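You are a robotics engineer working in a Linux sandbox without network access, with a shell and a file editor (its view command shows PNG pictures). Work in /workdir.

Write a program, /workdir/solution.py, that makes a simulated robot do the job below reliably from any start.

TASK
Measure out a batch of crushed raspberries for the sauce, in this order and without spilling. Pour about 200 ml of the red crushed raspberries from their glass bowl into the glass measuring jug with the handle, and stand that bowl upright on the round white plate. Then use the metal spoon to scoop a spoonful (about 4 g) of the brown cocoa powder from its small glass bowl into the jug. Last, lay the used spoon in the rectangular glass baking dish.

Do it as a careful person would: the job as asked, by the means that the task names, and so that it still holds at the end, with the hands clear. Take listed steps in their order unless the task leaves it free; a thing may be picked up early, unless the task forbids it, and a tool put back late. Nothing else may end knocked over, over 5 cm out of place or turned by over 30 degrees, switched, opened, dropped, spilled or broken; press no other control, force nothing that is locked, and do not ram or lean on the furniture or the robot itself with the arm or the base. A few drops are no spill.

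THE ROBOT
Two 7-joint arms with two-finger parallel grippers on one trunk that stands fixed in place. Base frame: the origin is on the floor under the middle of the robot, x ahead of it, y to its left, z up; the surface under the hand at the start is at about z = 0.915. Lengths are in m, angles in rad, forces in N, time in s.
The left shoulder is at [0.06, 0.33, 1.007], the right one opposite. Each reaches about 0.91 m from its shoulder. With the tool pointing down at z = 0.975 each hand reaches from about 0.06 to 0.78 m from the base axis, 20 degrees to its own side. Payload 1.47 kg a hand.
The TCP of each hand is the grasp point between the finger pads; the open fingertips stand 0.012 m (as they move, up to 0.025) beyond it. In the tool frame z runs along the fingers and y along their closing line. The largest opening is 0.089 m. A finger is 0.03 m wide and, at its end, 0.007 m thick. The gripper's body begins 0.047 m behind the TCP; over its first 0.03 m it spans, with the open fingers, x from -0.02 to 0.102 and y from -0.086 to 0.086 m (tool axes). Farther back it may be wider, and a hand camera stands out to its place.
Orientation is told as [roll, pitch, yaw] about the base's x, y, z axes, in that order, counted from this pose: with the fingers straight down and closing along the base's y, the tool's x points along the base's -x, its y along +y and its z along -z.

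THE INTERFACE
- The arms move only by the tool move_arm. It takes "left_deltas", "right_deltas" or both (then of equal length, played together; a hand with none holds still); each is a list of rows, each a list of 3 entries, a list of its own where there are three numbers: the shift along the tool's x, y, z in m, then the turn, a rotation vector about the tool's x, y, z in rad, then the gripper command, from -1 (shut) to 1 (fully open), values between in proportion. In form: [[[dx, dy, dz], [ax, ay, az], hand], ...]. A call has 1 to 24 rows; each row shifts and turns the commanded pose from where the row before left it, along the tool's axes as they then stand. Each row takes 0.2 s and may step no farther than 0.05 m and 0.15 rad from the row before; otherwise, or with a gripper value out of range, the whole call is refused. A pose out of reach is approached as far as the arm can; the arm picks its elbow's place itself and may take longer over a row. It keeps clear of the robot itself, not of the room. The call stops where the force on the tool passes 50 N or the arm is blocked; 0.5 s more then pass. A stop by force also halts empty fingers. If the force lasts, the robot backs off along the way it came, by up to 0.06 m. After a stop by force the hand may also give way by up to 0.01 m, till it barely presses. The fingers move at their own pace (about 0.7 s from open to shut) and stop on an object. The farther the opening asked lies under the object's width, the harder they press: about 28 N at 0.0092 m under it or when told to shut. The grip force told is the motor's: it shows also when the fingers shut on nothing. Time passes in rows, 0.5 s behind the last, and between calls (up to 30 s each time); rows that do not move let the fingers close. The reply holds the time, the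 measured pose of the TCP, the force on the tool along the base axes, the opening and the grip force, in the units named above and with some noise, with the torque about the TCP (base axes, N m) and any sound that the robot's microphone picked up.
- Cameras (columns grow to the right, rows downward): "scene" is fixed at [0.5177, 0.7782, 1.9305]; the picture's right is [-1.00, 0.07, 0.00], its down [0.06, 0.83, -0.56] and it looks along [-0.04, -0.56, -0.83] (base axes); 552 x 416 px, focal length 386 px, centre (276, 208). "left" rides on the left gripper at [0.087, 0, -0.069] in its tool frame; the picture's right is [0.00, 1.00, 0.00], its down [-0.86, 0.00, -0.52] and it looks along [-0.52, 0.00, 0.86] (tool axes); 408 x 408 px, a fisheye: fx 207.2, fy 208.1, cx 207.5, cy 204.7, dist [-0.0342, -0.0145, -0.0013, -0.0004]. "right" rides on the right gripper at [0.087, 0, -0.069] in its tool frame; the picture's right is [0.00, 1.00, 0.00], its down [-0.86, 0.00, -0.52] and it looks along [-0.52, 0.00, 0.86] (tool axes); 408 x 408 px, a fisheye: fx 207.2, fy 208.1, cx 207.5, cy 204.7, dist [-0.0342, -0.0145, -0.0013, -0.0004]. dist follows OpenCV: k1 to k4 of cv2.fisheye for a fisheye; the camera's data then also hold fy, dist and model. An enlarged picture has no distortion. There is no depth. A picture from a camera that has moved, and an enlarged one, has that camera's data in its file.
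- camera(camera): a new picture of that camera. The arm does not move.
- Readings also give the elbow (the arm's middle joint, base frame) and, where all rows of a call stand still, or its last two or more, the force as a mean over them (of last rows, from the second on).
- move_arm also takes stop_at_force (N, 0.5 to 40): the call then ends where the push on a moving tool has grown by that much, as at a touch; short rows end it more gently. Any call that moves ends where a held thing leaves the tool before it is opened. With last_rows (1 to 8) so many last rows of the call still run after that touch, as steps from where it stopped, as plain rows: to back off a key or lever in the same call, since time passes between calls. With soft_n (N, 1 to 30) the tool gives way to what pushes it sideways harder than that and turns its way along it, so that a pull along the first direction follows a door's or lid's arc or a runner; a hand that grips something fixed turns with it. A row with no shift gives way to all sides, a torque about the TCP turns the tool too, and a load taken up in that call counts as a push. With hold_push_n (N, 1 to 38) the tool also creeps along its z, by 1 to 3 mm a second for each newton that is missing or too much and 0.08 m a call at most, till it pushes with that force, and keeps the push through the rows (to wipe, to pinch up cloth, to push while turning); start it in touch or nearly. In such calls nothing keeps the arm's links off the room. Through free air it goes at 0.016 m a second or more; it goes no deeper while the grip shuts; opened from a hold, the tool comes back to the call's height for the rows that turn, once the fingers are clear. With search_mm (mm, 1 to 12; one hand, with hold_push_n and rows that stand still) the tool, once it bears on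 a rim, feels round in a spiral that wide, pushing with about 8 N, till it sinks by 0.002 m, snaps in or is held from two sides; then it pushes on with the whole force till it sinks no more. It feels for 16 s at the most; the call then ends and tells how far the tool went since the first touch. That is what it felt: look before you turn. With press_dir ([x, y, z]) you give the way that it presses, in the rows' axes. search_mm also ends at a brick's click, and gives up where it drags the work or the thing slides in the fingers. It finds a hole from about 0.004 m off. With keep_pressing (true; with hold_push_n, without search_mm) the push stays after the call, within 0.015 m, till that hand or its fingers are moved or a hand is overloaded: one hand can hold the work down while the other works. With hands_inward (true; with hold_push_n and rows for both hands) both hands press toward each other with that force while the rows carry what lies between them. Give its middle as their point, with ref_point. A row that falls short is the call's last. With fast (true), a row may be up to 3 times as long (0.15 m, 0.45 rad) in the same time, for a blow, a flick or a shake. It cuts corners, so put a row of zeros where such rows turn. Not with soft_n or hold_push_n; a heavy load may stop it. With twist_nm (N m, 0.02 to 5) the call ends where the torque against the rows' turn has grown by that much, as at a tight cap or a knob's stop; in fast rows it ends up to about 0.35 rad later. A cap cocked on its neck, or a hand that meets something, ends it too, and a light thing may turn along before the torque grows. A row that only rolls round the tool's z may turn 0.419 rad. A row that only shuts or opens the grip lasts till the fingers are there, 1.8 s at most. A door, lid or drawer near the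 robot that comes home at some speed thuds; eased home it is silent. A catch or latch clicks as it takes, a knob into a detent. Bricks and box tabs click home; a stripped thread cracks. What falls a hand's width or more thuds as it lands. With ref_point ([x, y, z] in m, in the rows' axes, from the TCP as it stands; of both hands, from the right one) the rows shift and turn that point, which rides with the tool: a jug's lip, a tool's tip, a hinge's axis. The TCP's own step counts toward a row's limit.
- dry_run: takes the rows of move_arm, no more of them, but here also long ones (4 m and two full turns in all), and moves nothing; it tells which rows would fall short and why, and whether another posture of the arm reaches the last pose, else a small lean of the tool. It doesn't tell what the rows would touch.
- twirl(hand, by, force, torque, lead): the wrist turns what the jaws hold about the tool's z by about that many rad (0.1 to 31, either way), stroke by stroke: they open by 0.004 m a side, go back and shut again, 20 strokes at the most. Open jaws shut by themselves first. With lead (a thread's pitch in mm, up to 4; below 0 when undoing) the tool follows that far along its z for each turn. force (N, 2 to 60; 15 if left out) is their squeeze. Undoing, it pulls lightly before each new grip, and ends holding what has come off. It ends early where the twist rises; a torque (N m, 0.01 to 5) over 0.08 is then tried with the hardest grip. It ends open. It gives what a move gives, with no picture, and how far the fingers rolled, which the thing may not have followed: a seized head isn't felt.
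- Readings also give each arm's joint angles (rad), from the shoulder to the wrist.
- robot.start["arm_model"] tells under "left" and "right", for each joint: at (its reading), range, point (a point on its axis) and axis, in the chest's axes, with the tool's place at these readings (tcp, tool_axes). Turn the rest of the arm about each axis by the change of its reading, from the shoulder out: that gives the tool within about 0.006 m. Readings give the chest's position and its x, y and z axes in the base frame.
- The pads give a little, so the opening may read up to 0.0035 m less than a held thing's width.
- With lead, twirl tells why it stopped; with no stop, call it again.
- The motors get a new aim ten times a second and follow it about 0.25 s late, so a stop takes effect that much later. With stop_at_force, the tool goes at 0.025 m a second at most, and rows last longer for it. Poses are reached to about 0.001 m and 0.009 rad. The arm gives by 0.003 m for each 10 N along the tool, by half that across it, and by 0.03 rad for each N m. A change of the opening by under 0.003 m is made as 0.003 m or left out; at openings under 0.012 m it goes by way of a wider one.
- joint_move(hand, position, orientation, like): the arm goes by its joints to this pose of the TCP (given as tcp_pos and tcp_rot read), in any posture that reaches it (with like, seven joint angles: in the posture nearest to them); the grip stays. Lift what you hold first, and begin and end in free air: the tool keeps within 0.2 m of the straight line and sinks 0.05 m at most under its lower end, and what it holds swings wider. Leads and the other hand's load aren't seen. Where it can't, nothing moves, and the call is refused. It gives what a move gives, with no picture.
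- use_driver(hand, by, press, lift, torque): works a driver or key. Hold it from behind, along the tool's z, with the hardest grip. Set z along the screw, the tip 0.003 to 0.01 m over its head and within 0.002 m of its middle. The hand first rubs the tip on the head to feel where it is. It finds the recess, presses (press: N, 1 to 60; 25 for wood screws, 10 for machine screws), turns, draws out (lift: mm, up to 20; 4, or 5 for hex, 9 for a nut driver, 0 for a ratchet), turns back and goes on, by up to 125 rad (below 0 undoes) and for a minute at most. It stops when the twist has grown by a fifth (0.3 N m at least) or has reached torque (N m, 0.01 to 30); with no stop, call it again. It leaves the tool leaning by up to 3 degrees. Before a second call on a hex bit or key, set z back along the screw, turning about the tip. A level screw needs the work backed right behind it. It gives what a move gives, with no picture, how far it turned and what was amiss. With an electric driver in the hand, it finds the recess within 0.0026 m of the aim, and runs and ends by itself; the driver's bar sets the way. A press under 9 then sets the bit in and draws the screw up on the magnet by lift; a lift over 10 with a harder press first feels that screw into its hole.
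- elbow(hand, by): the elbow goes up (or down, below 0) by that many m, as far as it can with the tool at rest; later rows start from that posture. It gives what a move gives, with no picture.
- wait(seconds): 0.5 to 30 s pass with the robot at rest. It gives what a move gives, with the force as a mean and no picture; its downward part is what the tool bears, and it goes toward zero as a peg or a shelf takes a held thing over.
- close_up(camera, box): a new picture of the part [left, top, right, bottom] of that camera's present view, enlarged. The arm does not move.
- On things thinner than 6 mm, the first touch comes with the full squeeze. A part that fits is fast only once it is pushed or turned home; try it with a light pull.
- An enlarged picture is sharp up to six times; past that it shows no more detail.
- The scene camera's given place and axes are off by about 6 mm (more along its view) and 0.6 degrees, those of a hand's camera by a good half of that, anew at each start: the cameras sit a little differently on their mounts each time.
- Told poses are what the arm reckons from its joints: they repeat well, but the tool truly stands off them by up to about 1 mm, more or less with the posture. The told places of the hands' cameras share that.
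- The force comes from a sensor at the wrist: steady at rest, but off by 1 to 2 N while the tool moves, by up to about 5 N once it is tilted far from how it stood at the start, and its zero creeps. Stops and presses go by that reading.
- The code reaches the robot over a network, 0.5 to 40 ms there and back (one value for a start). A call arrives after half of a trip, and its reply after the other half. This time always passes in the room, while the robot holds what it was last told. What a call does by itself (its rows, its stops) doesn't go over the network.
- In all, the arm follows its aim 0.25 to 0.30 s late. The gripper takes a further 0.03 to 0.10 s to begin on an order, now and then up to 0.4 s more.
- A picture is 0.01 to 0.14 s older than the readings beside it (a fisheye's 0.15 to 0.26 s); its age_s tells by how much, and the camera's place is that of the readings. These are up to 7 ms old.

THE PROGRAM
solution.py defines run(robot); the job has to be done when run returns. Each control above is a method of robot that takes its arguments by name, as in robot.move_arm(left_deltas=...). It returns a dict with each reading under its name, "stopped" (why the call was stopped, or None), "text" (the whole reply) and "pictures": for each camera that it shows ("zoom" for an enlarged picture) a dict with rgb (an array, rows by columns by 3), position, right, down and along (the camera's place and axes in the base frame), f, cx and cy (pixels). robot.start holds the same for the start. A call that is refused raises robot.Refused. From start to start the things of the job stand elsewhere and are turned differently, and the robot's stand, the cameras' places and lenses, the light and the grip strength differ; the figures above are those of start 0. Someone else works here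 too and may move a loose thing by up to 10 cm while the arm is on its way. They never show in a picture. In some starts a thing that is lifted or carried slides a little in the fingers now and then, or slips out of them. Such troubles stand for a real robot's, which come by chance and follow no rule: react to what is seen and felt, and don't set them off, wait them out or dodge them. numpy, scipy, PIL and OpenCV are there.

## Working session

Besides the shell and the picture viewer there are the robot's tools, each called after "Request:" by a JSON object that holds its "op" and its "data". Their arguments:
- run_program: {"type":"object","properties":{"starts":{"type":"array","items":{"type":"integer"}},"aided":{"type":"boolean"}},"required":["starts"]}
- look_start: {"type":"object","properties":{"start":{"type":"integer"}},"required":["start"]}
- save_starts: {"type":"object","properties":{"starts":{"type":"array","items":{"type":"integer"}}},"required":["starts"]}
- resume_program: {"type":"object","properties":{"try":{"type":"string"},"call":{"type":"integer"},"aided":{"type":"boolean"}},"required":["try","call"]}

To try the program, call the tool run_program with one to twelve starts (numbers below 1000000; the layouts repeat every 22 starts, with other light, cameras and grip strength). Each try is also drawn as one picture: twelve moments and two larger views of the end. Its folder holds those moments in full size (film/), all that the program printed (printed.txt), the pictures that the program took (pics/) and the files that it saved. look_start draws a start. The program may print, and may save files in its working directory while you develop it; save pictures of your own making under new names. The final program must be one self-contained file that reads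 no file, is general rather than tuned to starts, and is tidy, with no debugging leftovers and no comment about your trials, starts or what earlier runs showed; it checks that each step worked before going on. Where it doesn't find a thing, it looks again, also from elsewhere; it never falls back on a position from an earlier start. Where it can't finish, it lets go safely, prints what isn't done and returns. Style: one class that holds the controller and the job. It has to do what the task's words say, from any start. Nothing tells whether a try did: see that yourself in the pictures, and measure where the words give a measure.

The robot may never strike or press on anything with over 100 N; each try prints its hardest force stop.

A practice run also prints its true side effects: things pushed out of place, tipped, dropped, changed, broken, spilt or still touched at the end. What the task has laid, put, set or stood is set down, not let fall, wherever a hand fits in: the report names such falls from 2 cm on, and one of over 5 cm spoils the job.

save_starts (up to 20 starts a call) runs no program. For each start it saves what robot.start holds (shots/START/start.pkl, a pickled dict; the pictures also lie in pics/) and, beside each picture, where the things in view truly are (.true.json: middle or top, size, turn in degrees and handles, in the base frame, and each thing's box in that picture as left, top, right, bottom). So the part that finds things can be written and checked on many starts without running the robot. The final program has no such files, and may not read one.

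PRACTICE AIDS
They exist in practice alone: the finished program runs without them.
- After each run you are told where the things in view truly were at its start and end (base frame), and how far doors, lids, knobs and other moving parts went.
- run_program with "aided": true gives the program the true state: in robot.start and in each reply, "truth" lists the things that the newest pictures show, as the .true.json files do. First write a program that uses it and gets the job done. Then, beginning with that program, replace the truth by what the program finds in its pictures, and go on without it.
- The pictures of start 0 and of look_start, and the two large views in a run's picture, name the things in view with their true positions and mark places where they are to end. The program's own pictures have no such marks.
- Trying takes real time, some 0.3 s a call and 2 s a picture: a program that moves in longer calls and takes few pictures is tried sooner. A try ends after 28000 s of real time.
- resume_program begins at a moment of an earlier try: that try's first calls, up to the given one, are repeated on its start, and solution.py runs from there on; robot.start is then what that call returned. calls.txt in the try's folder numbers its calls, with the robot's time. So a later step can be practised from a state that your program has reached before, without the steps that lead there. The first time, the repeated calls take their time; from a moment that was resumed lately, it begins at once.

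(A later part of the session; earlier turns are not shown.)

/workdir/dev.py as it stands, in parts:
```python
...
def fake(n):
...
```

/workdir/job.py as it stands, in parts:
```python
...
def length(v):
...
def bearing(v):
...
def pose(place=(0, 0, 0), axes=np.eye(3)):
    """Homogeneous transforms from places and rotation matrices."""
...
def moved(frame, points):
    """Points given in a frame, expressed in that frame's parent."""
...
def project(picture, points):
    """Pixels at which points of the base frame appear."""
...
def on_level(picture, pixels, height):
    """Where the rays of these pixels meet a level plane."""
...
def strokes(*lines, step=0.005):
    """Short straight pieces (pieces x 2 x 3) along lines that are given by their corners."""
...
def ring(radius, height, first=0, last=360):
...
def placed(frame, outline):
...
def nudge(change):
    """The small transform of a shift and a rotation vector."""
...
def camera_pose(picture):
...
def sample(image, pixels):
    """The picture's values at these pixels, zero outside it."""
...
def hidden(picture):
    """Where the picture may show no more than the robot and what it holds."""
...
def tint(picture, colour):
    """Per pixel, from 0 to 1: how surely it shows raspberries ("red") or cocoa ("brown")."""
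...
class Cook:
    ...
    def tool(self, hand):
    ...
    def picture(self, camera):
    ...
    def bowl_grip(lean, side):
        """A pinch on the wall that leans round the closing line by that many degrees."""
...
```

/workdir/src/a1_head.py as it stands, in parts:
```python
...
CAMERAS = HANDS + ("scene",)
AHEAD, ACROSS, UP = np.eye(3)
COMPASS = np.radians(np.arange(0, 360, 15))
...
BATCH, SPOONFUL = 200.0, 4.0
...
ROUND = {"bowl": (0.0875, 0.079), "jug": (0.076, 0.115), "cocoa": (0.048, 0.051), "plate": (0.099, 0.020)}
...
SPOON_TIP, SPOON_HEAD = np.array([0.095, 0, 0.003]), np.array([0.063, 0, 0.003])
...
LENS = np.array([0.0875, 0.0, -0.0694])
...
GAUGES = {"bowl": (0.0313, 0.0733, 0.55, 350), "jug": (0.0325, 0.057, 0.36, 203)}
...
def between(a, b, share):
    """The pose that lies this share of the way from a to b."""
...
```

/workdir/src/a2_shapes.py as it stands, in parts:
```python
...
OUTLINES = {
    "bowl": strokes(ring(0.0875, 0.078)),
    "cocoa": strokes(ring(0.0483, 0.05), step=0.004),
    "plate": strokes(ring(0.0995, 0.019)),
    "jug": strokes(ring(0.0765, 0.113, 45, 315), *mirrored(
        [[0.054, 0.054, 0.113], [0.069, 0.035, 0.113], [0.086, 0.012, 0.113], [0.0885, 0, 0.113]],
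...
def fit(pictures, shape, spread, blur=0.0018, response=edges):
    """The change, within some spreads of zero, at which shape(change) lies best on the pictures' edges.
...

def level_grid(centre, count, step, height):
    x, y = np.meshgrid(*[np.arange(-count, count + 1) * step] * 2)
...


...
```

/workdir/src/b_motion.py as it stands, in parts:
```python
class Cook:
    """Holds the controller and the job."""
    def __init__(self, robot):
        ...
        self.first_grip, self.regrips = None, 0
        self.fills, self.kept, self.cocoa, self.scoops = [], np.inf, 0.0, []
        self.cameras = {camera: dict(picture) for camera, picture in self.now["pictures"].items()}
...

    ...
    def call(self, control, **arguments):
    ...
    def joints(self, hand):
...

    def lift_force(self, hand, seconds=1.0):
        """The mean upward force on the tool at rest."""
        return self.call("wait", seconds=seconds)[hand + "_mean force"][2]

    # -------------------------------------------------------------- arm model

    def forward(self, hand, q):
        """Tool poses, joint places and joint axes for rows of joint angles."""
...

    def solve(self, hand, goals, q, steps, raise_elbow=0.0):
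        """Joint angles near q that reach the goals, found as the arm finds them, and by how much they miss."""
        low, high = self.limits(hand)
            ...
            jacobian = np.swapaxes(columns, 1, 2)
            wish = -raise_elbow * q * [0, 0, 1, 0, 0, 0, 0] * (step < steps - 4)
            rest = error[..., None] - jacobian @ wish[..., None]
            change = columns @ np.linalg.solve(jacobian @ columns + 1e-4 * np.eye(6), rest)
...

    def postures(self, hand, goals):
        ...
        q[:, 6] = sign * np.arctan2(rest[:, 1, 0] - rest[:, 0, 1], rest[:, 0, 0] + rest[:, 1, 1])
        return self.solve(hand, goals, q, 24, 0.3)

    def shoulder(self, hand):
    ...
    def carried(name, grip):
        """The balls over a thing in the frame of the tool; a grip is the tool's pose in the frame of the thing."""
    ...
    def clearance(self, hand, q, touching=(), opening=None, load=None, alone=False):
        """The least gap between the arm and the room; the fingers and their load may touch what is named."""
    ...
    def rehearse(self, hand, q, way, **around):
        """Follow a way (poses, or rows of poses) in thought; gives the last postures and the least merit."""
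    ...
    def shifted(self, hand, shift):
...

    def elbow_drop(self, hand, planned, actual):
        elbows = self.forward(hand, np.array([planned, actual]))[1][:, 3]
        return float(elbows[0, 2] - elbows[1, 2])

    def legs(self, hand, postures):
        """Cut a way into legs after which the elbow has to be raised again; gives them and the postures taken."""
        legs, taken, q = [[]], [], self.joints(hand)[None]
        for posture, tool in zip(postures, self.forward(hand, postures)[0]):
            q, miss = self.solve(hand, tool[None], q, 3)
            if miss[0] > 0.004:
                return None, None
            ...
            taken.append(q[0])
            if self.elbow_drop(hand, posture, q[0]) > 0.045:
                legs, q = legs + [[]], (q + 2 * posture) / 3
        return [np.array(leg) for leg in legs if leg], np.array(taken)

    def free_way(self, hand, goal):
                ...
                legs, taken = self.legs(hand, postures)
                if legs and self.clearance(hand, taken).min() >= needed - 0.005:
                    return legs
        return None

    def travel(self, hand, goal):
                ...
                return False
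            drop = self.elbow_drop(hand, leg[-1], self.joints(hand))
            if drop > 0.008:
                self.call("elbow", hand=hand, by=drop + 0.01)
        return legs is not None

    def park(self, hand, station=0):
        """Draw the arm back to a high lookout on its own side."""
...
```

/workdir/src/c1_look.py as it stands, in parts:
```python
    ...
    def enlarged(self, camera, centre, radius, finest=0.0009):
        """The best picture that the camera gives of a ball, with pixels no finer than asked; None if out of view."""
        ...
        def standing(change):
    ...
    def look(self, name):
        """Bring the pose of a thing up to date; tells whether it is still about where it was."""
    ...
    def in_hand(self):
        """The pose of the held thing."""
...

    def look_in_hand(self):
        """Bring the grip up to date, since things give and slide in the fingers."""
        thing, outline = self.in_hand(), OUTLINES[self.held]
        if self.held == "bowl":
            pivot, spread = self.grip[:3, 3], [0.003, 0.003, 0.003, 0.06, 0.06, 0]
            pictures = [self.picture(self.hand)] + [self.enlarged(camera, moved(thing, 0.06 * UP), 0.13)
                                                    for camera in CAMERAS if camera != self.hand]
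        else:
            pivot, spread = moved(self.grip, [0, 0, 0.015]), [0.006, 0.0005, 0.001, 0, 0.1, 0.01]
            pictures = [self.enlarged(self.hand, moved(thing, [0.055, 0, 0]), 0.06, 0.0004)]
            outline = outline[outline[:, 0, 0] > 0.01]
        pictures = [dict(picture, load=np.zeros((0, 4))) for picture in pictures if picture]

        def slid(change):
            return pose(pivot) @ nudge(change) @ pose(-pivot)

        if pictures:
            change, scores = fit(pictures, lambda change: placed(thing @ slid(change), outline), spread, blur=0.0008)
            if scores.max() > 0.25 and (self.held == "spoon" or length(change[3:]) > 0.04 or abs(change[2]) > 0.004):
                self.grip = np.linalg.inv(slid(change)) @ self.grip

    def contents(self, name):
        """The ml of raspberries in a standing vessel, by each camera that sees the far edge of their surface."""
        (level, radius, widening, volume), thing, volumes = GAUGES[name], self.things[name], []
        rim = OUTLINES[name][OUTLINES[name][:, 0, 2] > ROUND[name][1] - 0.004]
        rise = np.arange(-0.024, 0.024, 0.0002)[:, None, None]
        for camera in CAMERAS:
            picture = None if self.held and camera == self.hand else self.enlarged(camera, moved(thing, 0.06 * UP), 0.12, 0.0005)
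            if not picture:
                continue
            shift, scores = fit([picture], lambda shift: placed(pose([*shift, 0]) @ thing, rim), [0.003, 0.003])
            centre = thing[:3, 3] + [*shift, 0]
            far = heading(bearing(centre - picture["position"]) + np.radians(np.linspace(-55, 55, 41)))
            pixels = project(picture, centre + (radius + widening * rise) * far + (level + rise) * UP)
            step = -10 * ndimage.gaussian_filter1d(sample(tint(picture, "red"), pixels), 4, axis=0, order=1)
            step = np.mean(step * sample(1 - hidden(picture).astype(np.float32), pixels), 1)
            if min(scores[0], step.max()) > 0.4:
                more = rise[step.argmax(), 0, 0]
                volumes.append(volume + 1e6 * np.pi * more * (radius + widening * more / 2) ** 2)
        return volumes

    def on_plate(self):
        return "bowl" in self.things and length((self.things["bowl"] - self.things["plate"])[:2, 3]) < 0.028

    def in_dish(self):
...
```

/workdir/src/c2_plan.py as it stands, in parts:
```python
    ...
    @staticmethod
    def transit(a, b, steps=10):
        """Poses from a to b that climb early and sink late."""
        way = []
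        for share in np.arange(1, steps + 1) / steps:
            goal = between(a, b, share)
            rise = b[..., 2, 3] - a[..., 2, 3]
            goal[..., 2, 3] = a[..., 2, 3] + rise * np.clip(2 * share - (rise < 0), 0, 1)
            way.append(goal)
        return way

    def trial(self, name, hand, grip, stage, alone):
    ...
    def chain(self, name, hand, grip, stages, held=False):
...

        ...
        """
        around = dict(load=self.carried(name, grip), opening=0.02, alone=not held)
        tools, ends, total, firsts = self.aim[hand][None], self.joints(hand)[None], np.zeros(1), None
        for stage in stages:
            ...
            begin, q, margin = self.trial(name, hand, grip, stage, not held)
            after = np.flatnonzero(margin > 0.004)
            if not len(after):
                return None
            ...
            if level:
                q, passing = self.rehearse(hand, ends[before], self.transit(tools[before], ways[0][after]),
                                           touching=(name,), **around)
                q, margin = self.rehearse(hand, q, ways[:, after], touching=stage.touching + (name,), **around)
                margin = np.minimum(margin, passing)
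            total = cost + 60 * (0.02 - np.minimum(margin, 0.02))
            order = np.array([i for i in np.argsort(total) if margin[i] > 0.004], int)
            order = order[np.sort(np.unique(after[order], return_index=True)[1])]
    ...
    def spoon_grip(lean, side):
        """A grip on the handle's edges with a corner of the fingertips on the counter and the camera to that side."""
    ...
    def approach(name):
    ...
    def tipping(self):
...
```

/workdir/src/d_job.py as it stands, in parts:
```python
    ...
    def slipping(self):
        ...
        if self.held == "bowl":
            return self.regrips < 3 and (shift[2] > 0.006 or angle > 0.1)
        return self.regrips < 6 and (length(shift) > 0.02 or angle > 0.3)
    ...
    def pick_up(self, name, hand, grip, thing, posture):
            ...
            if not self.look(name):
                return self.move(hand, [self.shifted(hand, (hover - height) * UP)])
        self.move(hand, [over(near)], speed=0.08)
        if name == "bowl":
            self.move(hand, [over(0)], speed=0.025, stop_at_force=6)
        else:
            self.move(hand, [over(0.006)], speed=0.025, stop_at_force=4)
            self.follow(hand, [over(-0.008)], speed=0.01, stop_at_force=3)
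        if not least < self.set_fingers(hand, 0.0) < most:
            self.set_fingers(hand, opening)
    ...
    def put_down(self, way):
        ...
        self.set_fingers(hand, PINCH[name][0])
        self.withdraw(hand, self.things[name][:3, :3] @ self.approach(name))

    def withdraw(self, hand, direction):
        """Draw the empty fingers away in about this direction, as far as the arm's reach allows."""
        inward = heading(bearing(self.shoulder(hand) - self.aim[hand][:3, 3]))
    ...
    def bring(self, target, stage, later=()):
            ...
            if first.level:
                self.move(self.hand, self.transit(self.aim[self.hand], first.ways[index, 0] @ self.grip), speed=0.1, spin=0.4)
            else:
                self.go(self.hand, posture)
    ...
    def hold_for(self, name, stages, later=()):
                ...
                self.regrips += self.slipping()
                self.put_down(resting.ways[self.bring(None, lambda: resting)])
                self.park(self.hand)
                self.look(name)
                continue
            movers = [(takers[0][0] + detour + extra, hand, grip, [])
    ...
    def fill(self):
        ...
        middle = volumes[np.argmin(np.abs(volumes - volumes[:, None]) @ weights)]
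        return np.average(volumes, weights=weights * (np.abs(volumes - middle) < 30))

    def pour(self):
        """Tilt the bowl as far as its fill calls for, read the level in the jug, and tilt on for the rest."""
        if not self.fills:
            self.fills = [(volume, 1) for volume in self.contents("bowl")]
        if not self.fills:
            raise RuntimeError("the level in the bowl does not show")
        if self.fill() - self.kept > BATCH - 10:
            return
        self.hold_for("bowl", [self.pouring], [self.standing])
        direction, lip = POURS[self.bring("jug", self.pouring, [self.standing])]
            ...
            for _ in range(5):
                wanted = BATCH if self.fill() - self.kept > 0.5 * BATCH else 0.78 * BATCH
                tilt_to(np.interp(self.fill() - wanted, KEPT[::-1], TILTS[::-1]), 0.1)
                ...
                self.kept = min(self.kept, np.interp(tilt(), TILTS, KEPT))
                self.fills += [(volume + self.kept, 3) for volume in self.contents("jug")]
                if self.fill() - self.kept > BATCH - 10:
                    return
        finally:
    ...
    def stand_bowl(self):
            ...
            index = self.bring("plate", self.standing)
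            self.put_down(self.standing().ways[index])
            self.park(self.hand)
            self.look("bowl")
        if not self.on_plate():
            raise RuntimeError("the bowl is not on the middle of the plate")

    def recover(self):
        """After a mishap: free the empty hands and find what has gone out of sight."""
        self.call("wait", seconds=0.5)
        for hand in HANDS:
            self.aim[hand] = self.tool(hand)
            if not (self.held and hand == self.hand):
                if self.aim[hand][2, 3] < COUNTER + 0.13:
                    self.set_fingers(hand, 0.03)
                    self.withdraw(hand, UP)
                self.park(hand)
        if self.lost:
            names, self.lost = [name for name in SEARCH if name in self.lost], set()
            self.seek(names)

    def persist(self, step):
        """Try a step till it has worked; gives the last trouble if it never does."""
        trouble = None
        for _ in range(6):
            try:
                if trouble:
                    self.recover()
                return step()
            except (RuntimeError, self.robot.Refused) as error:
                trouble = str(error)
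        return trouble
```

View /workdir/view/a.png

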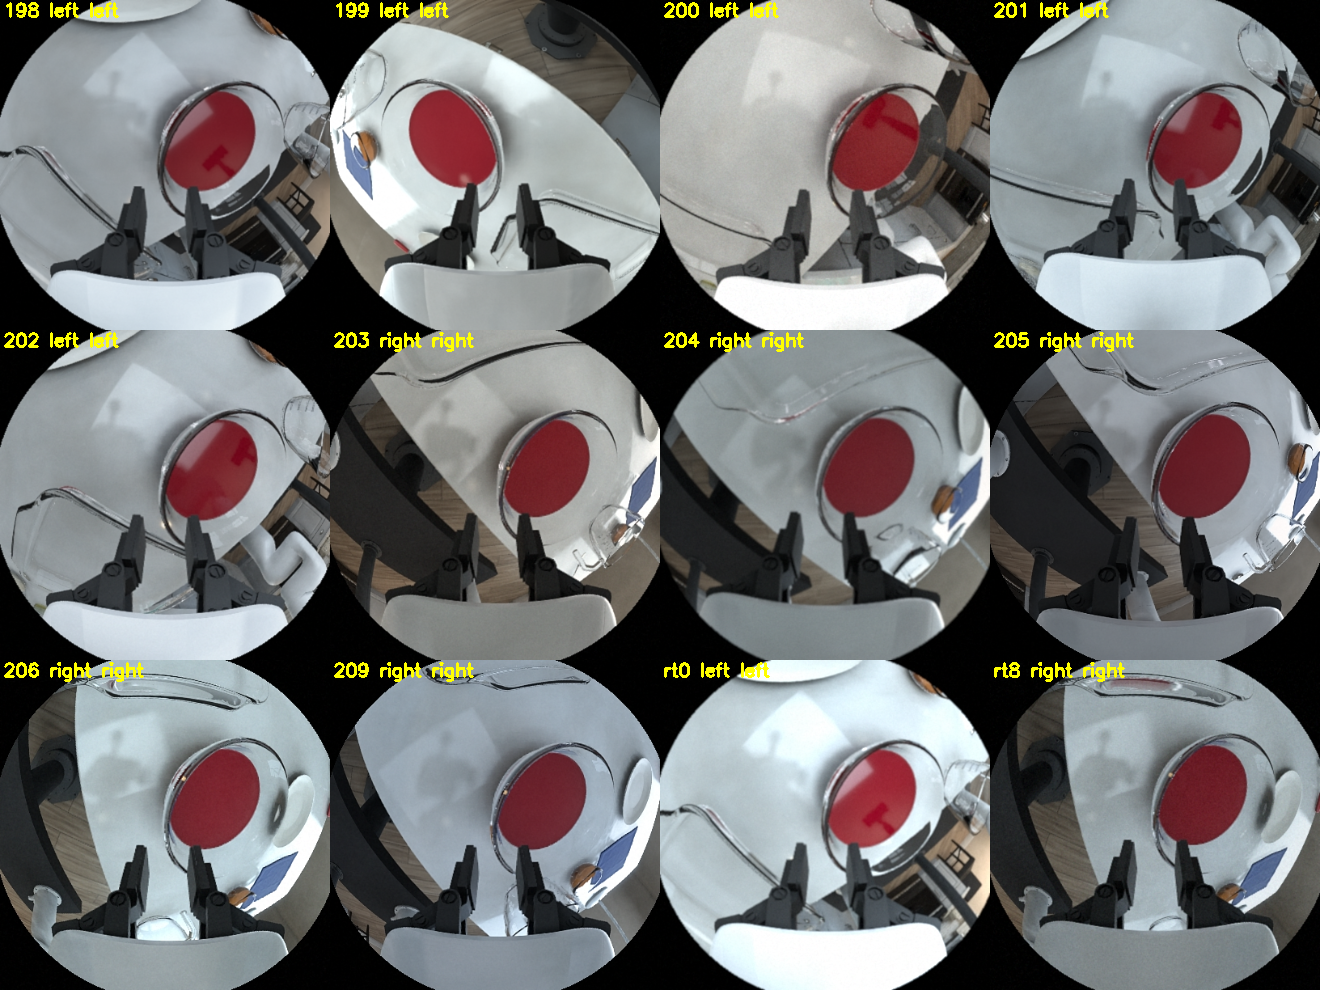

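```bash
cd /workdir/tools && cat > t33.py <<'E'
from data import *
def startpic(run,cam):
    import json
    from PIL import Image
    j=json.load(open(f'/workdir/runs/{run}/pics/000_{cam}.json')); j={k:(np.array(v) if isinstance(v,list) else v) for k,v in j.items()}
    j['rgb']=np.array(Image.open(f'/workdir/runs/{run}/pics/000_{cam}.png').convert('RGB')); return j
def mount_of(run,cam):
    p=startpic(run,cam); C=camera_pose(p); return p
def level(picture,name,thing,arc=100,verbose=False):
    level,radius,widening,volume=GAUGES[name]
    red=tint(picture,'red'); 
    def response(picture,pixels,normals):
        return np.abs(sample(red,pixels+normals)-sample(red,pixels-normals))*sample(1-hidden(picture).astype(np.float32),pixels)
    far=np.degrees(bearing(thing[:3,3]-picture['position']))
    unit_ring=strokes(ring(1,0,far-arc,far+arc),step=0.05)
    c,sc=fit([dict(picture,doubt=0)],lambda c: thing[:3,3]+[c[0],c[1],level+c[2]]+unit_ring*(radius+widening*c[2]),[0.003,0.003,0.006],blur=0.0005,response=response)
    return c,sc[0],volume+1e6*np.pi*c[2]*(radius+widening*c[2]/2)**2
if __name__=='__main__':
  import os
  print(sorted(os.listdir('/workdir/runs/027_start199/pics'))[:8])
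  for run in ['027_start%d'%n for n in range(198,207)]+['030_start209','026_start0','026_start8']:
    L=log(run); ex=[e for e in L if e['tag']=='ex_bowl' and e['cam']!='scene']
    ex=[e for e in ex if length(e['pic']['position']-e['truth']['empty glass bowl']['centre'])<0.3][:2]
    cam=ex[0]['cam']
    e0=[e for e in L if e['tag']=='' and e['cam']==cam][0]
    lens=np.linalg.inv(toolof(e0['state'],cam))@camera_pose(e0['pic'])
    p0=startpic(run,cam); m,_=mount(p0,camera_pose(p0)@np.linalg.inv(lens))
    s=''
    for e in ex:
        B=tposes(e['truth'])['bowl']
        p=dict(corrected(e['pic'],m),opening=0.03)
        for arc in (90,110):
            c,sc,v=level(p,'bowl',B,arc); s+=f' | {(c*1000).round(1)} {sc:.2f} {v:.0f}'
    print(run[-3:],cam[0],(m[:3]*1000).round(1),s)
E
python t33.py
```

```text
['000_left.json', '000_left.png', '000_right.json', '000_right.png', '000_scene.json', '000_scene.png', '006_left.json', '006_left.png']
198 l [ 1.4 -1.8  2.2]  | [-0.7 -1.  -0.4] 0.65 343 | [-1.1 -1.1 -0.6] 0.62 341 | [-0.6 -1.1 -0.5] 0.63 342 | [-0.7 -1.  -0.5] 0.60 342
199 l [ 0.  -0.4 -2.4]  | [-0.6 -1.9 -0.5] 0.69 341 | [-0.  -2.4 -0.9] 0.66 335 | [-0.4 -1.8 -0.5] 0.63 341 | [-0.2 -1.8 -0.6] 0.60 340
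200 l [-2.6 -3.1  1.9]  | [-4.4 -0.3 -1.3] 0.60 328 | [-3.3 -0.3 -0.8] 0.55 337 | [-5.  -0.2 -1.1] 0.56 331 | [-4.4 -0.2 -0.9] 0.53 335
201 l [ 2.   2.5 -6.5]  | [-0.2 -1.2 -1. ] 0.65 334 | [-0.3 -1.  -1. ] 0.64 334 | [-0.5 -1.5 -0.6] 0.64 340 | [-0.6 -1.3 -0.6] 0.62 340
202 l [ 2.3 -0.2  4.9]  | [-1.1  0.2  0.2] 0.66 353 | [-1.9  0.1 -0.2] 0.63 346 | [-1.2  0.1  0.5] 0.65 359 | [-2.1 -0.1  0.1] 0.61 352
203 r [ 0.   1.2 -2.5]  | [ 0.9 -0.1 -0. ] 0.71 349 | [ 1.5 -1.  -0.5] 0.68 341 | [0.3 0.2 0.2] 0.66 354 | [ 0.8 -0.7 -0.2] 0.62 346
204 r [3.5 1.2 2.3]  | [ 0.8  0.  -1.5] 0.65 325 | [ 0.8 -0.1 -1.5] 0.64 324 | [ 0.6 -0.  -1.3] 0.62 328 | [ 0.6 -0.2 -1.4] 0.59 326
205 r [-1.4  0.6  7.9]  | [-0.9 -1.6  0.6] 0.70 360 | [-0.1 -2.6  0. ] 0.66 350 | [-0.3 -0.3  1.2] 0.66 371 | [ 0.3 -1.3  0.7] 0.61 362
206 r [-1.   0.5  1.4]  | [ 1.6 -3.1  0.7] 0.70 363 | [ 2.7 -3.7  0.1] 0.67 352 | [ 2.1 -3.2  1. ] 0.64 366 | [ 3.5 -4.   0.3] 0.60 354
209 r [ 0.2 -1.3 -1.5]  | [-0.3 -0.  -0.7] 0.67 338 | [ 0.4 -0.6 -1.1] 0.64 331 | [ 0.8 -0.7  0.1] 0.64 352 | [ 1.9 -1.8 -0.6] 0.60 340
rt0 l [ 1.8  0.7 -2.2]  | [-1.2 -0.7 -0.3] 0.69 345 | [-1.7 -0.9 -0.5] 0.66 341 | [-1.1 -0.6  0.1] 0.65 352 | [-2.3 -1.3 -0.5] 0.60 341
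rt8 r [0.3 3.  0.2]  | [-1.7 -0.8 -0.6] 0.72 340 | [-1.2 -1.  -0.8] 0.71 336 | [-1.7 -0.3 -0.7] 0.68 339 | [-1.5 -0.5 -0.8] 0.63 337
```

```bash
cd /workdir/tools && cat > t34.py <<'E'
from t33 import *
rows=[]
for run in ['027_start%d'%n for n in range(198,207)]+['030_start209','026_start0','026_start8']:
    L=log(run); ex=[e for e in L if e['tag']=='ex_bowl' and e['cam']!='scene']
    ex=[e for e in ex if length(e['pic']['position']-e['truth']['empty glass bowl']['centre'])<0.3][:2]
    cam=ex[0]['cam']
    e0=[e for e in L if e['tag']=='' and e['cam']==cam][0]
    lens=np.linalg.inv(toolof(e0['state'],cam))@camera_pose(e0['pic'])
    p0=startpic(run,cam); m,_=mount(p0,camera_pose(p0)@np.linalg.inv(lens))
    s=''; row=[]
    for e in ex:
        B=tposes(e['truth'])['bowl']
        for mm in (m,0*m):
            p=dict(corrected(e['pic'],mm),opening=0.03,doubt=0)
            c,sc,v=level(p,'bowl',B,110)
            r,s2=fit([p],lambda c:placed(pose(c)@B,OUTLINES['bowl']),[0.003,0.003,0.003],blur=0.0015)
            c2,_,v2=level(p,'bowl',pose(r)@B,110)
            s+=f' | {v:.0f} rim {(r*1000).round(1)} {v2:.0f}'; row+=[v,v2]
    print(run[-3:],cam[0],s); rows.append(row)
print(np.mean(rows,0),np.std(rows,0))
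E
python t34.py
```

```text
198 l  | 341 rim [-2.4 -1.1  0.5] 336 | 357 rim [-2.   0.9  2.5] 339 | 342 rim [-2.3 -1.7 -0.5] 345 | 360 rim [-1.8  0.5  1.6] 348
199 l  | 335 rim [-0.7  0.5  2.9] 314 | 322 rim [0.8 1.  1.2] 313 | 340 rim [-0.6  0.2  0.9] 334 | 327 rim [ 0.9  0.6 -1. ] 335
200 l  | 337 rim [ 2.5  0.5 -0. ] 340 | 374 rim [0.2 1.1 3.9] 344 | 335 rim [ 2.8 -0.1  0.2] 337 | 376 rim [0.5 0.6 4.2] 339
201 l  | 334 rim [ 0.3 -0.4  0.8] 328 | 283 rim [ 0.4  0.4 -5.8] 323 | 340 rim [-1.6 -2.  -0.4] 342 | 284 rim [-1.7 -1.2 -7.1] 339
202 l  | 346 rim [-2.3  1.3  2. ] 331 | 373 rim [1.1 2.  5.3] 334 | 352 rim [-3.  -0.3  1.5] 338 | 380 rim [0.8 0.8 5.1] 337
203 r  | 341 rim [-1.1  2.6  2.5] 323 | 322 rim [-0.8  2.   0.2] 321 | 346 rim [-1.6 -1.1  3. ] 321 | 324 rim [-1.2 -1.5  0.8] 318
204 r  | 324 rim [ 1.5 -0.9  0.1] 323 | 326 rim [-0.9  2.5  0.1] 325 | 326 rim [ 1.4 -1.3  0.1] 323 | 326 rim [-1.   2.3  0.2] 325
205 r  | 350 rim [-1.8 -2.6  3.6] 322 | 404 rim [0.4 0.9 9.6] 330 | 362 rim [ 0.6 -1.3  2.9] 334 | 426 rim [2.2 2.4 9.7] 337
206 r  | 352 rim [-0.4 -5.3  3.9] 322 | 365 rim [ 0.4 -4.5  5.7] 321 | 354 rim [ 1.6 -4.5  2.5] 331 | 369 rim [ 2.3 -3.6  4.2] 329
209 r  | 331 rim [-1.4 -1.6  1.8] 318 | 327 rim [-2.  -3.4  1.4] 318 | 340 rim [-0.8 -1.6  2.9] 317 | 338 rim [-1.2 -3.2  2.5] 316
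rt0 l  | 341 rim [-2.5 -0.2  2. ] 326 | 320 rim [-2.3  1.2 -0.9] 326 | 341 rim [-3.4 -1.3  0.9] 331 | 318 rim [-3.3  0.  -2. ] 332
rt8 r  | 336 rim [-4.9  1.4  1.2] 329 | 324 rim [-4.9  4.1 -0.4] 328 | 337 rim [-2.8 -2.3  0.4] 335 | 321 rim [-2.8  0.4 -1.2] 336
[339.1258 325.9061 341.3198 326.7331 343.0561 332.4911 345.7278 332.488 ] [ 7.7122  6.8784 32.0647  8.3885  9.2541  7.9912 36.1532  8.8451]
```

```bash
cd /workdir/tools && cat > t35.py <<'E'
from t33 import *
def prep(run,e,L,lay,hand,side,held=True):
    d=fake(lay); d.now.update(e['state'])
    for k,v in tposes(e['truth']).items(): d.things[k]=v
    for h in HANDS: d.aim[h]=d.tool(h)
    cam=e['cam']; d.doubt['scene']=0.004
    if cam!='scene':
        e0=[x for x in L if x['tag']=='' and x['cam']==cam][0]
        lens=np.linalg.inv(toolof(e0['state'],cam))@camera_pose(e0['pic'])
        p0=startpic(run,cam); m,_=mount(p0,camera_pose(p0)@np.linalg.inv(lens)); d.mount[cam]=nudge(m)
    hand=[h for h in HANDS if 0.002<e['state'][h+'_gripper_width']<0.012][0]
    t=e['truth']['empty glass bowl']
    d.held='bowl'; d.hand=hand; d.grip=min((d.bowl_grip(0,s) for s in (1,-1)),key=lambda g:length(moved(d.aim[hand]@np.linalg.inv(g),[0,0,.04])-t['centre']))
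    p=d.corrected(cam,e['pic']); J=d.things['jug']
    sc=length(J[:3,3]-p['position'])/p['f']/0.0005
    if sc<1:
        p["rgb"] = cv2.resize(p["rgb"], None, fx=sc, fy=sc, interpolation=cv2.INTER_AREA)
        p.update({key: p[key] * sc for key in ("f", "fy", "cx", "cy") if key in p})
    return p,J,t['tilt']
S=[]
for run in ['027_start%d'%n for n in range(199,207)]+['030_start198','030_start203','030_start209']:
    L=log(run); n=int(run[-3:])
    for e in L:
        if e['tag'][:1] in ('L','N') and e['tag'] not in('L0','Lbowl'):
            p,J,tilt=prep(run,e,L,n%22,None,None)
            if e['tag'] in('Lend','N'): tilt=(52,55,58)[n%22%3]
            S.append((run[-3:],e['tag'],e['cam'],p,J,348-np.interp(tilt,TILTS,KEPT)))
pickle.dump(S,open('/workdir/view/levels.pkl','wb')); print(len(S))
E
python t35.py; cat > t36.py <<'E'
from data import *
S=pickle.load(open('/workdir/view/levels.pkl','rb'))
def contents(picture,name,thing,slack):
    level,radius,widening,volume=GAUGES[name]; top,height=ROUND[name]
    rim = OUTLINES[name][OUTLINES[name][:, 0, 2] > height - 0.004]
    shift, scores = fit([picture], lambda shift: placed(pose([*shift, 0]) @ thing, rim), [0.003, 0.003])
    centre=thing[:3,3]+[*shift,0]
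    circle=strokes(ring(1,0),step=0.05); edge=centre+level*UP+radius*circle[:,0]
    pix=project(picture,edge); free=1-hidden(picture).astype(np.float32)
    through=length(on_level(picture,pix,centre[2]+height)-centre-height*UP)
    clear=(np.abs(through-top)>0.008)&(sample(free,pix[None])[0]>0.5)
    direct=clear&(through<top)
    red=tint(picture,'red')
    def response(picture,pixels,normals): return np.abs(sample(red,pixels+normals)-sample(red,pixels-normals))
    out=[]
    for use,sp in ((direct,0.0003),(direct,0.002)):
        if use.sum()<10: out+=[0,0]; continue
        c,sc=fit([dict(picture,doubt=0)],lambda c: centre+[c[0],c[1],level+c[2]]+circle[use]*(radius+widening*c[2]),[sp,sp,0.008],blur=0.0005,response=response)
        out+=[sc[0],volume+1e6*np.pi*c[2]*(radius+widening*c[2]/2)**2]
    return direct.mean(),scores[0],out
for n,tag,cam,p,J,v in S:
    a,rs,o=contents(p,'jug',J,0)
    print(n,tag,cam[0],f'true {v:.0f} arc {a:.2f} rim {rs:.2f} | {o[0]:.2f} {o[1]-v:+.0f} | {o[2]:.2f} {o[3]-v:+.0f}' if o[0] else f'none {a:.2f}')
E
python t36.py | awk '{printf "%-62s", $0; if (NR%2==0) print ""}'
```

```text
90
199 L47 r true 153 arc 0.40 rim 0.57 | 0.57 -16 | 0.58 -28    199 L47 s none 0.02                                           
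199 L55 r true 215 arc 0.40 rim 0.55 | 0.64 +3 | 0.65 -4      199 L55 s none 0.05                                           
199 Lend r true 215 arc 0.40 rim 0.69 | 0.64 -4 | 0.66 +6     199 Lend s true 215 arc 0.37 rim 0.39 | 0.57 +78 | 0.62 +49   
199 N r true 215 arc 0.76 rim 0.67 | 0.18 -16 | 0.18 -17      199 N r true 215 arc 0.45 rim 0.64 | 0.74 -7 | 0.74 -3        
199 N r true 215 arc 0.33 rim 0.59 | 0.67 -12 | 0.69 -22      199 N r true 215 arc 0.52 rim 0.63 | 0.75 -7 | 0.75 -9        
200 L48 r true 153 arc 0.37 rim 0.61 | 0.69 -13 | 0.69 -18    200 L48 s true 153 arc 0.17 rim 0.22 | 0.52 +15 | 0.64 +16    
200 L58 r true 235 arc 0.37 rim 0.59 | 0.70 -3 | 0.74 -22     200 L58 s true 235 arc 0.17 rim 0.23 | 0.64 +32 | 0.70 +31    
200 Lend r true 235 arc 0.37 rim 0.69 | 0.69 -11 | 0.71 -0    200 Lend s true 235 arc 0.16 rim 0.43 | 0.56 +10 | 0.68 +13   
200 N r true 235 arc 0.75 rim 0.68 | 0.30 -23 | 0.30 -23      200 N r true 235 arc 0.36 rim 0.54 | 0.75 -17 | 0.77 -29      
200 N r true 235 arc 0.34 rim 0.56 | 0.69 -7 | 0.71 -19       200 N r true 235 arc 0.37 rim 0.55 | 0.75 -18 | 0.75 -17      
201 L46 r true 131 arc 0.33 rim 0.60 | 0.66 -39 | 0.66 -40    201 L46 s true 131 arc 0.24 rim 0.34 | 0.59 -14 | 0.60 -17    
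201 L52 r true 181 arc 0.33 rim 0.59 | 0.67 -5 | 0.68 +3      201 L52 s true 181 arc 0.24 rim 0.37 | 0.59 +28 | 0.62 +34    
201 Lend r true 191 arc 0.33 rim 0.67 | 0.68 -16 | 0.71 +2    201 Lend s true 191 arc 0.24 rim 0.47 | 0.56 +3 | 0.58 +22    
201 N r true 191 arc 0.77 rim 0.67 | 0.34 -20 | 0.34 -21      201 N r true 191 arc 0.37 rim 0.54 | 0.74 -8 | 0.76 -19       
201 N r true 191 arc 0.37 rim 0.56 | 0.70 -10 | 0.70 -9       201 N r true 191 arc 0.35 rim 0.57 | 0.74 -8 | 0.75 -14       
202 L47 r true 143 arc 0.16 rim 0.60 | 0.55 -19 | 0.56 -18    202 L47 s true 143 arc 0.37 rim 0.35 | 0.65 +11 | 0.69 -4     
202 L55 r true 215 arc 0.16 rim 0.58 | 0.75 +0 | 0.74 -4      202 L55 s true 215 arc 0.37 rim 0.36 | 0.60 +30 | 0.63 +10    
202 Lend r true 215 arc 0.16 rim 0.62 | 0.75 -9 | 0.77 -5     202 Lend s true 215 arc 0.37 rim 0.49 | 0.62 +12 | 0.64 +3    
202 N r true 215 arc 0.75 rim 0.64 | 0.55 -13 | 0.56 -14      202 N r true 215 arc 0.37 rim 0.54 | 0.71 -3 | 0.76 -24       
202 N r true 215 arc 0.33 rim 0.56 | 0.68 -4 | 0.70 -23       202 N r true 215 arc 0.43 rim 0.61 | 0.74 -12 | 0.75 -11      
203 L48 l none 0.00                                           203 L48 s true 153 arc 0.45 rim 0.40 | 0.55 +17 | 0.64 +5     
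203 L58 l none 0.00                                           203 L58 s true 235 arc 0.45 rim 0.40 | 0.52 +27 | 0.56 +31    
203 Lend l none 0.00                                          203 Lend s true 235 arc 0.45 rim 0.54 | 0.34 -15 | 0.49 +4    
203 N l true 235 arc 0.77 rim 0.56 | 0.39 -49 | 0.42 -33      203 N l true 235 arc 0.43 rim 0.56 | 0.75 -10 | 0.75 -7       
203 N l true 235 arc 0.52 rim 0.57 | 0.75 -20 | 0.76 -20      204 L46 l none 0.00                                           
204 L46 s true 143 arc 0.27 rim 0.45 | 0.62 -21 | 0.63 -21    204 L52 l none 0.00                                           
204 L52 s true 199 arc 0.27 rim 0.44 | 0.57 -7 | 0.60 -4      204 Lend l none 0.00                                          
204 Lend s none 0.00                                          204 N l true 191 arc 0.75 rim 0.64 | 0.51 -5 | 0.53 -7        
204 N l true 191 arc 0.34 rim 0.53 | 0.75 +19 | 0.78 +6       204 N l true 191 arc 0.52 rim 0.67 | 0.68 +4 | 0.74 -8        
205 L47 l none 0.00                                           205 L47 s true 143 arc 0.40 rim 0.37 | 0.63 -5 | 0.67 -21     
205 L55 l none 0.00                                           205 L55 s true 215 arc 0.40 rim 0.35 | 0.56 +9 | 0.65 -20     
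205 Lend l none 0.00                                          205 Lend s true 215 arc 0.40 rim 0.48 | 0.60 +3 | 0.62 -6     
205 N l true 215 arc 0.77 rim 0.63 | 0.46 -21 | 0.47 -21      205 N l true 215 arc 0.47 rim 0.61 | 0.76 -5 | 0.76 -6        
205 N l true 215 arc 0.52 rim 0.58 | 0.76 -18 | 0.77 -20      206 L48 l none 0.00                                           
206 L48 s true 162 arc 0.13 rim 0.35 | 0.45 -11 | 0.60 -13    206 L58 l none 0.00                                           
206 L58 s true 240 arc 0.13 rim 0.33 | 0.53 -11 | 0.60 -14    206 Lend l none 0.00                                          
206 Lend s true 235 arc 0.13 rim 0.42 | 0.50 -140 | 0.51 -136 206 N l true 235 arc 0.75 rim 0.63 | 0.23 -58 | 0.24 -46      
206 N l true 235 arc 0.38 rim 0.59 | 0.72 -4 | 0.72 -4        206 N l true 235 arc 0.51 rim 0.61 | 0.76 -13 | 0.76 -12      
198 Ljug r true 172 arc 0.32 rim 0.55 | 0.70 -20 | 0.70 -16   198 Ljug s true 172 arc 0.12 rim 0.25 | 0.60 +1 | 0.61 +6     
198 Ljug r true 215 arc 0.32 rim 0.54 | 0.62 -13 | 0.63 -7    198 Ljug s true 215 arc 0.15 rim 0.26 | 0.54 +9 | 0.54 +10    
203 Ljug l none 0.00                                          203 Ljug s true 120 arc 0.45 rim 0.40 | 0.53 -9 | 0.65 -30    
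203 Ljug l none 0.00                                          203 Ljug s true 162 arc 0.45 rim 0.39 | 0.58 +31 | 0.67 +15   
203 Ljug l none 0.00                                          203 Ljug s true 191 arc 0.45 rim 0.41 | 0.56 +29 | 0.62 +16   
209 Ljug l none 0.00                                          209 Ljug s true 131 arc 0.16 rim 0.32 | 0.20 -70 | 0.20 -67   
209 Ljug l none 0.00                                          209 Ljug s true 199 arc 0.16 rim 0.32 | 0.49 -25 | 0.51 -25   
```

```bash
cd /workdir && cp -r src old/src_030 && python - <<'E'
import re
def sub(path,old,new):
    s=open(path).read(); assert s.count(old)==1,(path,old[:60],s.count(old)); open(path,'w').write(s.replace(old,new))
B='src/b_motion.py'; C1='src/c1_look.py'; C2='src/c2_plan.py'; D='src/d_job.py'; A='src/a1_head.py'
sub(B,'''    def lift_force(self, hand, seconds=1.0):
        """The mean upward force on the tool at rest."""
        return self.call("wait", seconds=seconds)[hand + "_mean force"][2]

''','')
sub(B,'''    def solve(self, hand, goals, q, steps, raise_elbow=0.0):
        """Joint angles near q that reach the goals, found as the arm finds them, and by how much they miss."""''',
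'''    def solve(self, hand, goals, q, steps, unwind=0.0, rise=0.0):
        """Joint angles near q that reach the goals, found as the arm finds them, and by how much they miss.

        The spare joint can be used to unwind the upper arm or to raise the elbow.
        """''')
sub(B,'''            wish = -raise_elbow * q * [0, 0, 1, 0, 0, 0, 0] * (step < steps - 4)
''','''            climb = np.cross(hinges, places[:, 3:4] - places)[..., 2] * (np.arange(7) < 3)
            wish = (rise * climb - unwind * q * (np.arange(7) == 2)) * (step < steps - 4)
''')
sub(B,'''        return self.solve(hand, goals, q, 24, 0.3)
''','''        return self.solve(hand, goals, q, 24, unwind=0.3)

    def raised(self, hand, q):
        """The postures to which raising the elbow leads, unless it would wind the upper arm farther round."""
        higher = self.solve(hand, self.forward(hand, q)[0], q, 18, rise=4)[0]
        twist = np.abs(q[:, 2:3])
        return np.where((np.abs(higher[:, 2:3]) < twist) | (twist > 2), higher, q)
''')
sub(B,'''    def elbow_drop(self, hand, planned, actual):
        elbows = self.forward(hand, np.array([planned, actual]))[1][:, 3]
        return float(elbows[0, 2] - elbows[1, 2])
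''','''    def elbow_drop(self, hand, planned, actual):
        elbows = self.forward(hand, np.vstack([planned, actual]))[1][:, 3]
        return float(elbows[0, 2] - elbows[1, 2])

    def raise_elbow(self, hand):
        q = self.joints(hand)[None]
        drop = self.elbow_drop(hand, self.raised(hand, q), q)
        if drop > 0.005:
            self.call("elbow", hand=hand, by=drop + 0.01)
''')
sub(B,'''            if self.elbow_drop(hand, posture, q[0]) > 0.045:
                legs, q = legs + [[]], (q + 2 * posture) / 3
        return [np.array(leg) for leg in legs if leg], np.array(taken)
''','''            if self.elbow_drop(hand, posture, q) > 0.04:
                legs, q = legs + [[]], self.raised(hand, q)
        return [np.array(leg) for leg in legs if leg], np.vstack([taken, self.raised(hand, q)])
''')
sub(B,'''                if legs and self.clearance(hand, taken).min() >= needed - 0.005:
                    return legs
''','''                if (legs and self.clearance(hand, taken).min() >= needed - 0.005
                        and (attempt > 60 or abs(taken[-1, 2]) < 1.2)):
                    return legs
''')
sub(B,'''            drop = self.elbow_drop(hand, leg[-1], self.joints(hand))
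            if drop > 0.008:
                self.call("elbow", hand=hand, by=drop + 0.01)
''','''            self.raise_elbow(hand)
''')
# level carrying in legs
sub(C2,'''    def transit(a, b, steps=10):
        """Poses from a to b that climb early and sink late."""
        way = []
        for share in np.arange(1, steps + 1) / steps:
            goal = between(a, b, share)
            rise = b[..., 2, 3] - a[..., 2, 3]
            goal[..., 2, 3] = a[..., 2, 3] + rise * np.clip(2 * share - (rise < 0), 0, 1)
            way.append(goal)
        return way
''','''    def transit(a, b):
        """Two legs of poses from a to b that climb early and sink late."""
        way = []
        for share in np.arange(1, 11) / 10:
            goal = between(a, b, share)
            rise = b[..., 2, 3] - a[..., 2, 3]
            goal[..., 2, 3] = a[..., 2, 3] + rise * np.clip(2 * share - (rise < 0), 0, 1)
            way.append(goal)
        return way[:6], way[6:]
''')
sub(C2,'''            after = np.flatnonzero(margin > 0.004)
''','''            after = np.flatnonzero(margin > needed)
''')
sub(C2,'''        around = dict(load=self.carried(name, grip), opening=0.02, alone=not held)
''','''        around, needed = dict(load=self.carried(name, grip), opening=0.02, alone=not held), 0.0 if held else 0.005
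''')
sub(C2,'''                q, passing = self.rehearse(hand, ends[before], self.transit(tools[before], ways[0][after]),
                                           touching=(name,), **around)
                q, margin = self.rehearse(hand, q, ways[:, after], touching=stage.touching + (name,), **around)
                margin = np.minimum(margin, passing)
''','''                q = ends[before]
                for leg in self.transit(tools[before], ways[0][after]):
                    q, passing = self.rehearse(hand, q, leg, touching=(name,), **around)
                    q, margin = self.raised(hand, q), np.minimum(margin, passing)
                q, passing = self.rehearse(hand, q, ways[:, after], touching=stage.touching + (name,), **around)
                margin = np.minimum(margin, passing)
''')
sub(C2,"if margin[i] > 0.004], int)","if margin[i] > needed], int)")
sub(D,'''                self.move(self.hand, self.transit(self.aim[self.hand], first.ways[index, 0] @ self.grip), speed=0.1, spin=0.4)
''','''                for leg in self.transit(self.aim[self.hand], first.ways[index, 0] @ self.grip):
                    self.move(self.hand, leg, speed=0.1, spin=0.4)
                    self.raise_elbow(self.hand)
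''')
# in-hand look: own camera only
s=open(C1).read()
a=s.index('    def look_in_hand(self):'); b=s.index('    def on_plate(self):')
s=s[:a]+'''    def look_in_hand(self):
        """Bring the grip up to date, since things give and slide in the fingers."""
        thing, outline = self.in_hand(), OUTLINES[self.held]
        if self.held == "bowl":
            pivot, spread = self.grip[:3, 3], [0.001, 0.003, 0.003, 0.06, 0.06, 0]
            picture = self.picture(self.hand)
        else:
            pivot, spread = moved(self.grip, [0, 0, 0.015]), [0.006, 0.0005, 0.001, 0, 0.1, 0.01]
            picture = self.enlarged(self.hand, moved(thing, [0.055, 0, 0]), 0.06, 0.0004)
            outline = outline[outline[:, 0, 0] > 0.01]

        def slid(change):
            return pose(pivot) @ nudge(change) @ pose(-pivot)

        change, scores = fit([dict(picture, load=np.zeros((0, 4)), doubt=0.002)],
                             lambda change: placed(thing @ slid(change), outline), spread, blur=0.0008)
        if scores[0] > 0.25:
            self.grip = np.linalg.inv(slid(change)) @ self.grip

    def contents(self, name, cameras):
        """The ml of raspberries in a standing vessel, by each camera that sees their edge through its mouth."""
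        (level, radius, widening, volume), (mouth, height) = GAUGES[name], ROUND[name]
        thing, circle, volumes = self.things[name], strokes(ring(1, 0), step=0.05), []
        rim = OUTLINES[name][OUTLINES[name][:, 0, 2] > height - 0.004]
        for picture in filter(None, [self.enlarged(camera, moved(thing, 0.06 * UP), 0.12, 0.0005) for camera in cameras]):
            shift, _ = fit([picture], lambda shift: placed(pose([*shift, 0]) @ thing, rim), [0.003, 0.003])
            centre = thing[:3, 3] + [*shift, 0]
            pixels = project(picture, centre + level * UP + radius * circle[:, 0])
            crossings = on_level(picture, pixels, centre[2] + height) - centre
            arc = circle[(length(crossings[:, :2]) < mouth - 0.008) & (sample(np.float32(~hidden(picture)), pixels[None])[0] > 0.5)]
            if len(arc) > 0.12 * len(circle):
                (_, _, more), scores = fit([dict(picture, doubt=0)],
                                           lambda change: centre + level * UP + change + arc * (radius + widening * change[2]),
                                           [0.002, 0.002, 0.008], blur=0.0005, response=red_edges)
                if scores[0] > 0.45:
                    volumes.append(volume + 1e6 * np.pi * more * (radius + widening * more / 2) ** 2)
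        return volumes

    def brown_area(self):
        """How many square cm of cocoa the hand's camera sees on the head of the spoon."""
        spoon, step = self.in_hand(), 0.0005
        picture = self.enlarged(self.hand, moved(spoon, SPOON_HEAD), 0.05, step)
        offsets = level_grid([0, 0], 80, step, 0)
        offsets = offsets[length(offsets / [0.04, 0.028, 1]) < 1]
        return 1e4 * step ** 2 * sample(tint(picture, "brown"), project(picture, moved(spoon, SPOON_HEAD + offsets))[None]).sum()

'''+s[b:]
open(C1,'w').write(s)
sub('src/a2_shapes.py','''def level_grid(''','''def red_edges(picture, pixels, normals):
    """How sharply the raspberries' colour ends at these pixels."""
    return np.abs(sample(tint(picture, "red"), pixels + normals) - sample(tint(picture, "red"), pixels - normals))


def level_grid(''')
sub(D,"(shift[2] > 0.006 or angle > 0.1)","(shift[2] > 0.01 or angle > 0.125)")
sub(D,'''                return self.move(hand, [self.shifted(hand, (hover - height) * UP)])
''','''                return self.move(hand, [self.shifted(hand, (hover - height) * UP)])
            if name == "bowl" and not self.fills:
                self.fills = [(volume, 3) for volume in self.contents(name, [hand])]
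        if name == "bowl" and not self.fills:
            self.fills = [(volume, 1) for volume in self.contents(name, CAMERAS)]
            if not self.fills:
                raise RuntimeError("the level in the bowl does not show")
''')
sub(D,'''        if not self.fills:
            self.fills = [(volume, 1) for volume in self.contents("bowl")]
        if not self.fills:
            raise RuntimeError("the level in the bowl does not show")
        if self.fill() - self.kept > BATCH - 10:
            return
''','''        if self.poured() > BATCH - 10:
            return
''')
sub(D,'''        return np.average(volumes, weights=weights * (np.abs(volumes - middle) < 30))
''','''        return np.average(volumes, weights=weights * (np.abs(volumes - middle) < 30))

    def poured(self):
        return self.fill() - self.kept if self.fills else 0.0
''')
sub(D,"wanted = BATCH if self.fill() - self.kept > 0.5 * BATCH else","wanted = BATCH if self.poured() > 0.5 * BATCH else")
sub(D,'''                self.fills += [(volume + self.kept, 3) for volume in self.contents("jug")]
                if self.fill() - self.kept > BATCH - 10:
''','''                self.fills += [(volume + self.kept, 1) for volume in self.contents("jug", set(CAMERAS) - {self.hand})]
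                if self.poured() > BATCH - 10:
''')
sub(D,'''        self.withdraw(hand, self.things[name][:3, :3] @ self.approach(name))
''','''        self.withdraw(hand, self.things[name][:3, :3] @ self.approach(name))
        self.look(name)
        self.park(hand)
''')
sub(D,'''                self.put_down(resting.ways[self.bring(None, lambda: resting)])
                self.park(self.hand)
                self.look(name)
''','''                self.put_down(resting.ways[self.bring(None, lambda: resting)])
''')
sub(D,'''            self.put_down(self.standing().ways[index])
            self.park(self.hand)
            self.look("bowl")
        if not self.on_plate():
            raise RuntimeError("the bowl is not on the middle of the plate")
''','''            self.put_down(self.standing().ways[index])
        if not self.on_plate():
            raise RuntimeError("the bowl is not on the middle of the plate")

    def spoonful(self):
        """The g of cocoa on the spoon."""
        return 0.13 * self.brown_area() ** 1.5

    def add_cocoa(self):
        """Scoop, see how much the spoon holds and tip it into the jug; scoop again if that was far too little."""
        for _ in range(4):
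            if self.cocoa > 0.65 * SPOONFUL:
                return
            if not self.loaded:
                self.hold_for("spoon", [self.scooping, self.tipping], [self.laying])
                index = self.bring("cocoa", self.scooping, [self.tipping, self.laying])
                way = self.scooping().ways[index]
                self.scoops.append(COMPASS[index])
                self.loaded = True
                self.carry(way, speed=0.03, spin=0.35)
            index = self.bring("jug", self.tipping, [self.laying])
            way, before = self.tipping().ways[index], self.spoonful()
            self.carry(way[:-1], speed=0.05, spin=0.5)
            self.call("wait", seconds=2)
            self.carry([way[-1], way[0]], speed=0.05, spin=0.6)
            self.look_in_hand()
            self.cocoa, self.loaded = self.cocoa + before - self.spoonful(), False
        if self.cocoa <= 0.65 * SPOONFUL:
            raise RuntimeError("the spoon brings up too little cocoa")

    def lay_spoon(self):
        if self.held or not self.in_dish():
            self.hold_for("spoon", [self.laying])
            index = self.bring("dish", self.laying)
            self.put_down(self.laying().ways[index])
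        if not self.in_dish():
            raise RuntimeError("the spoon does not lie in the dish")
''')
sub(B,"self.fills, self.kept, self.cocoa, self.scoops = [], np.inf, 0.0, []","self.fills, self.kept, self.cocoa, self.scoops, self.loaded = [], np.inf, 0.0, [], False")
E
./build.sh && cd tools && python t31.py && python - <<'E'
from t33 import *
print('camera in spoon frame',moved(Cook.spoon_grip(40,1),LENS), Cook.spoon_grip(40,1)[:3,2])
out=[]
for run in ['027_start%d'%n for n in range(198,207)]+['030_start209','026_start0','026_start8']:
    L=log(run); ex=[e for e in L if e['tag']=='ex_bowl' and e['cam']!='scene']
    ex=[e for e in ex if length(e['pic']['position']-e['truth']['empty glass bowl']['centre'])<0.3][:2]
    cam=ex[0]['cam']
    e0=[e for e in L if e['tag']=='' and e['cam']==cam][0]
    lens=np.linalg.inv(toolof(e0['state'],cam))@camera_pose(e0['pic'])
    p0=startpic(run,cam); m,_=mount(p0,camera_pose(p0)@np.linalg.inv(lens))
    d=fake(0); d.mount[cam]=nudge(m); r=[]
    for e in ex:
        d.now.update(e['state']); d.things['bowl']=tposes(e['truth'])['bowl']
        d.enlarged=lambda *a: d.corrected(cam,e['pic'])
        r+=Cook.contents(d,'bowl',[cam])
    out.append(r); print(np.round(r),end='')
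print(np.mean(out,0),np.std(out,0))
E
```

```text
('030_start203', 84, 12, -1, 5) [-1.824 -0.332  2.286  1.414  0.321  1.178 -1.134] model err 0.00028421328667101485
 trial ok [180 204] [0.017 0.017]
 chain NoneTraceback (most recent call last):
  File "/workdir/tools/t31.py", line 21, in <module>
    for g in d.transit(d.aim[h],st.ways[i,0]@d.grip)+list(st.ways[i]@d.grip):
             ~~~~~~~~~~~~~~~~~~~~~~~~~~~~~~~~~~~~~~~^~~~~~~~~~~~~~~~~~~~~~~~
TypeError: can only concatenate tuple (not "list") to tuple
```

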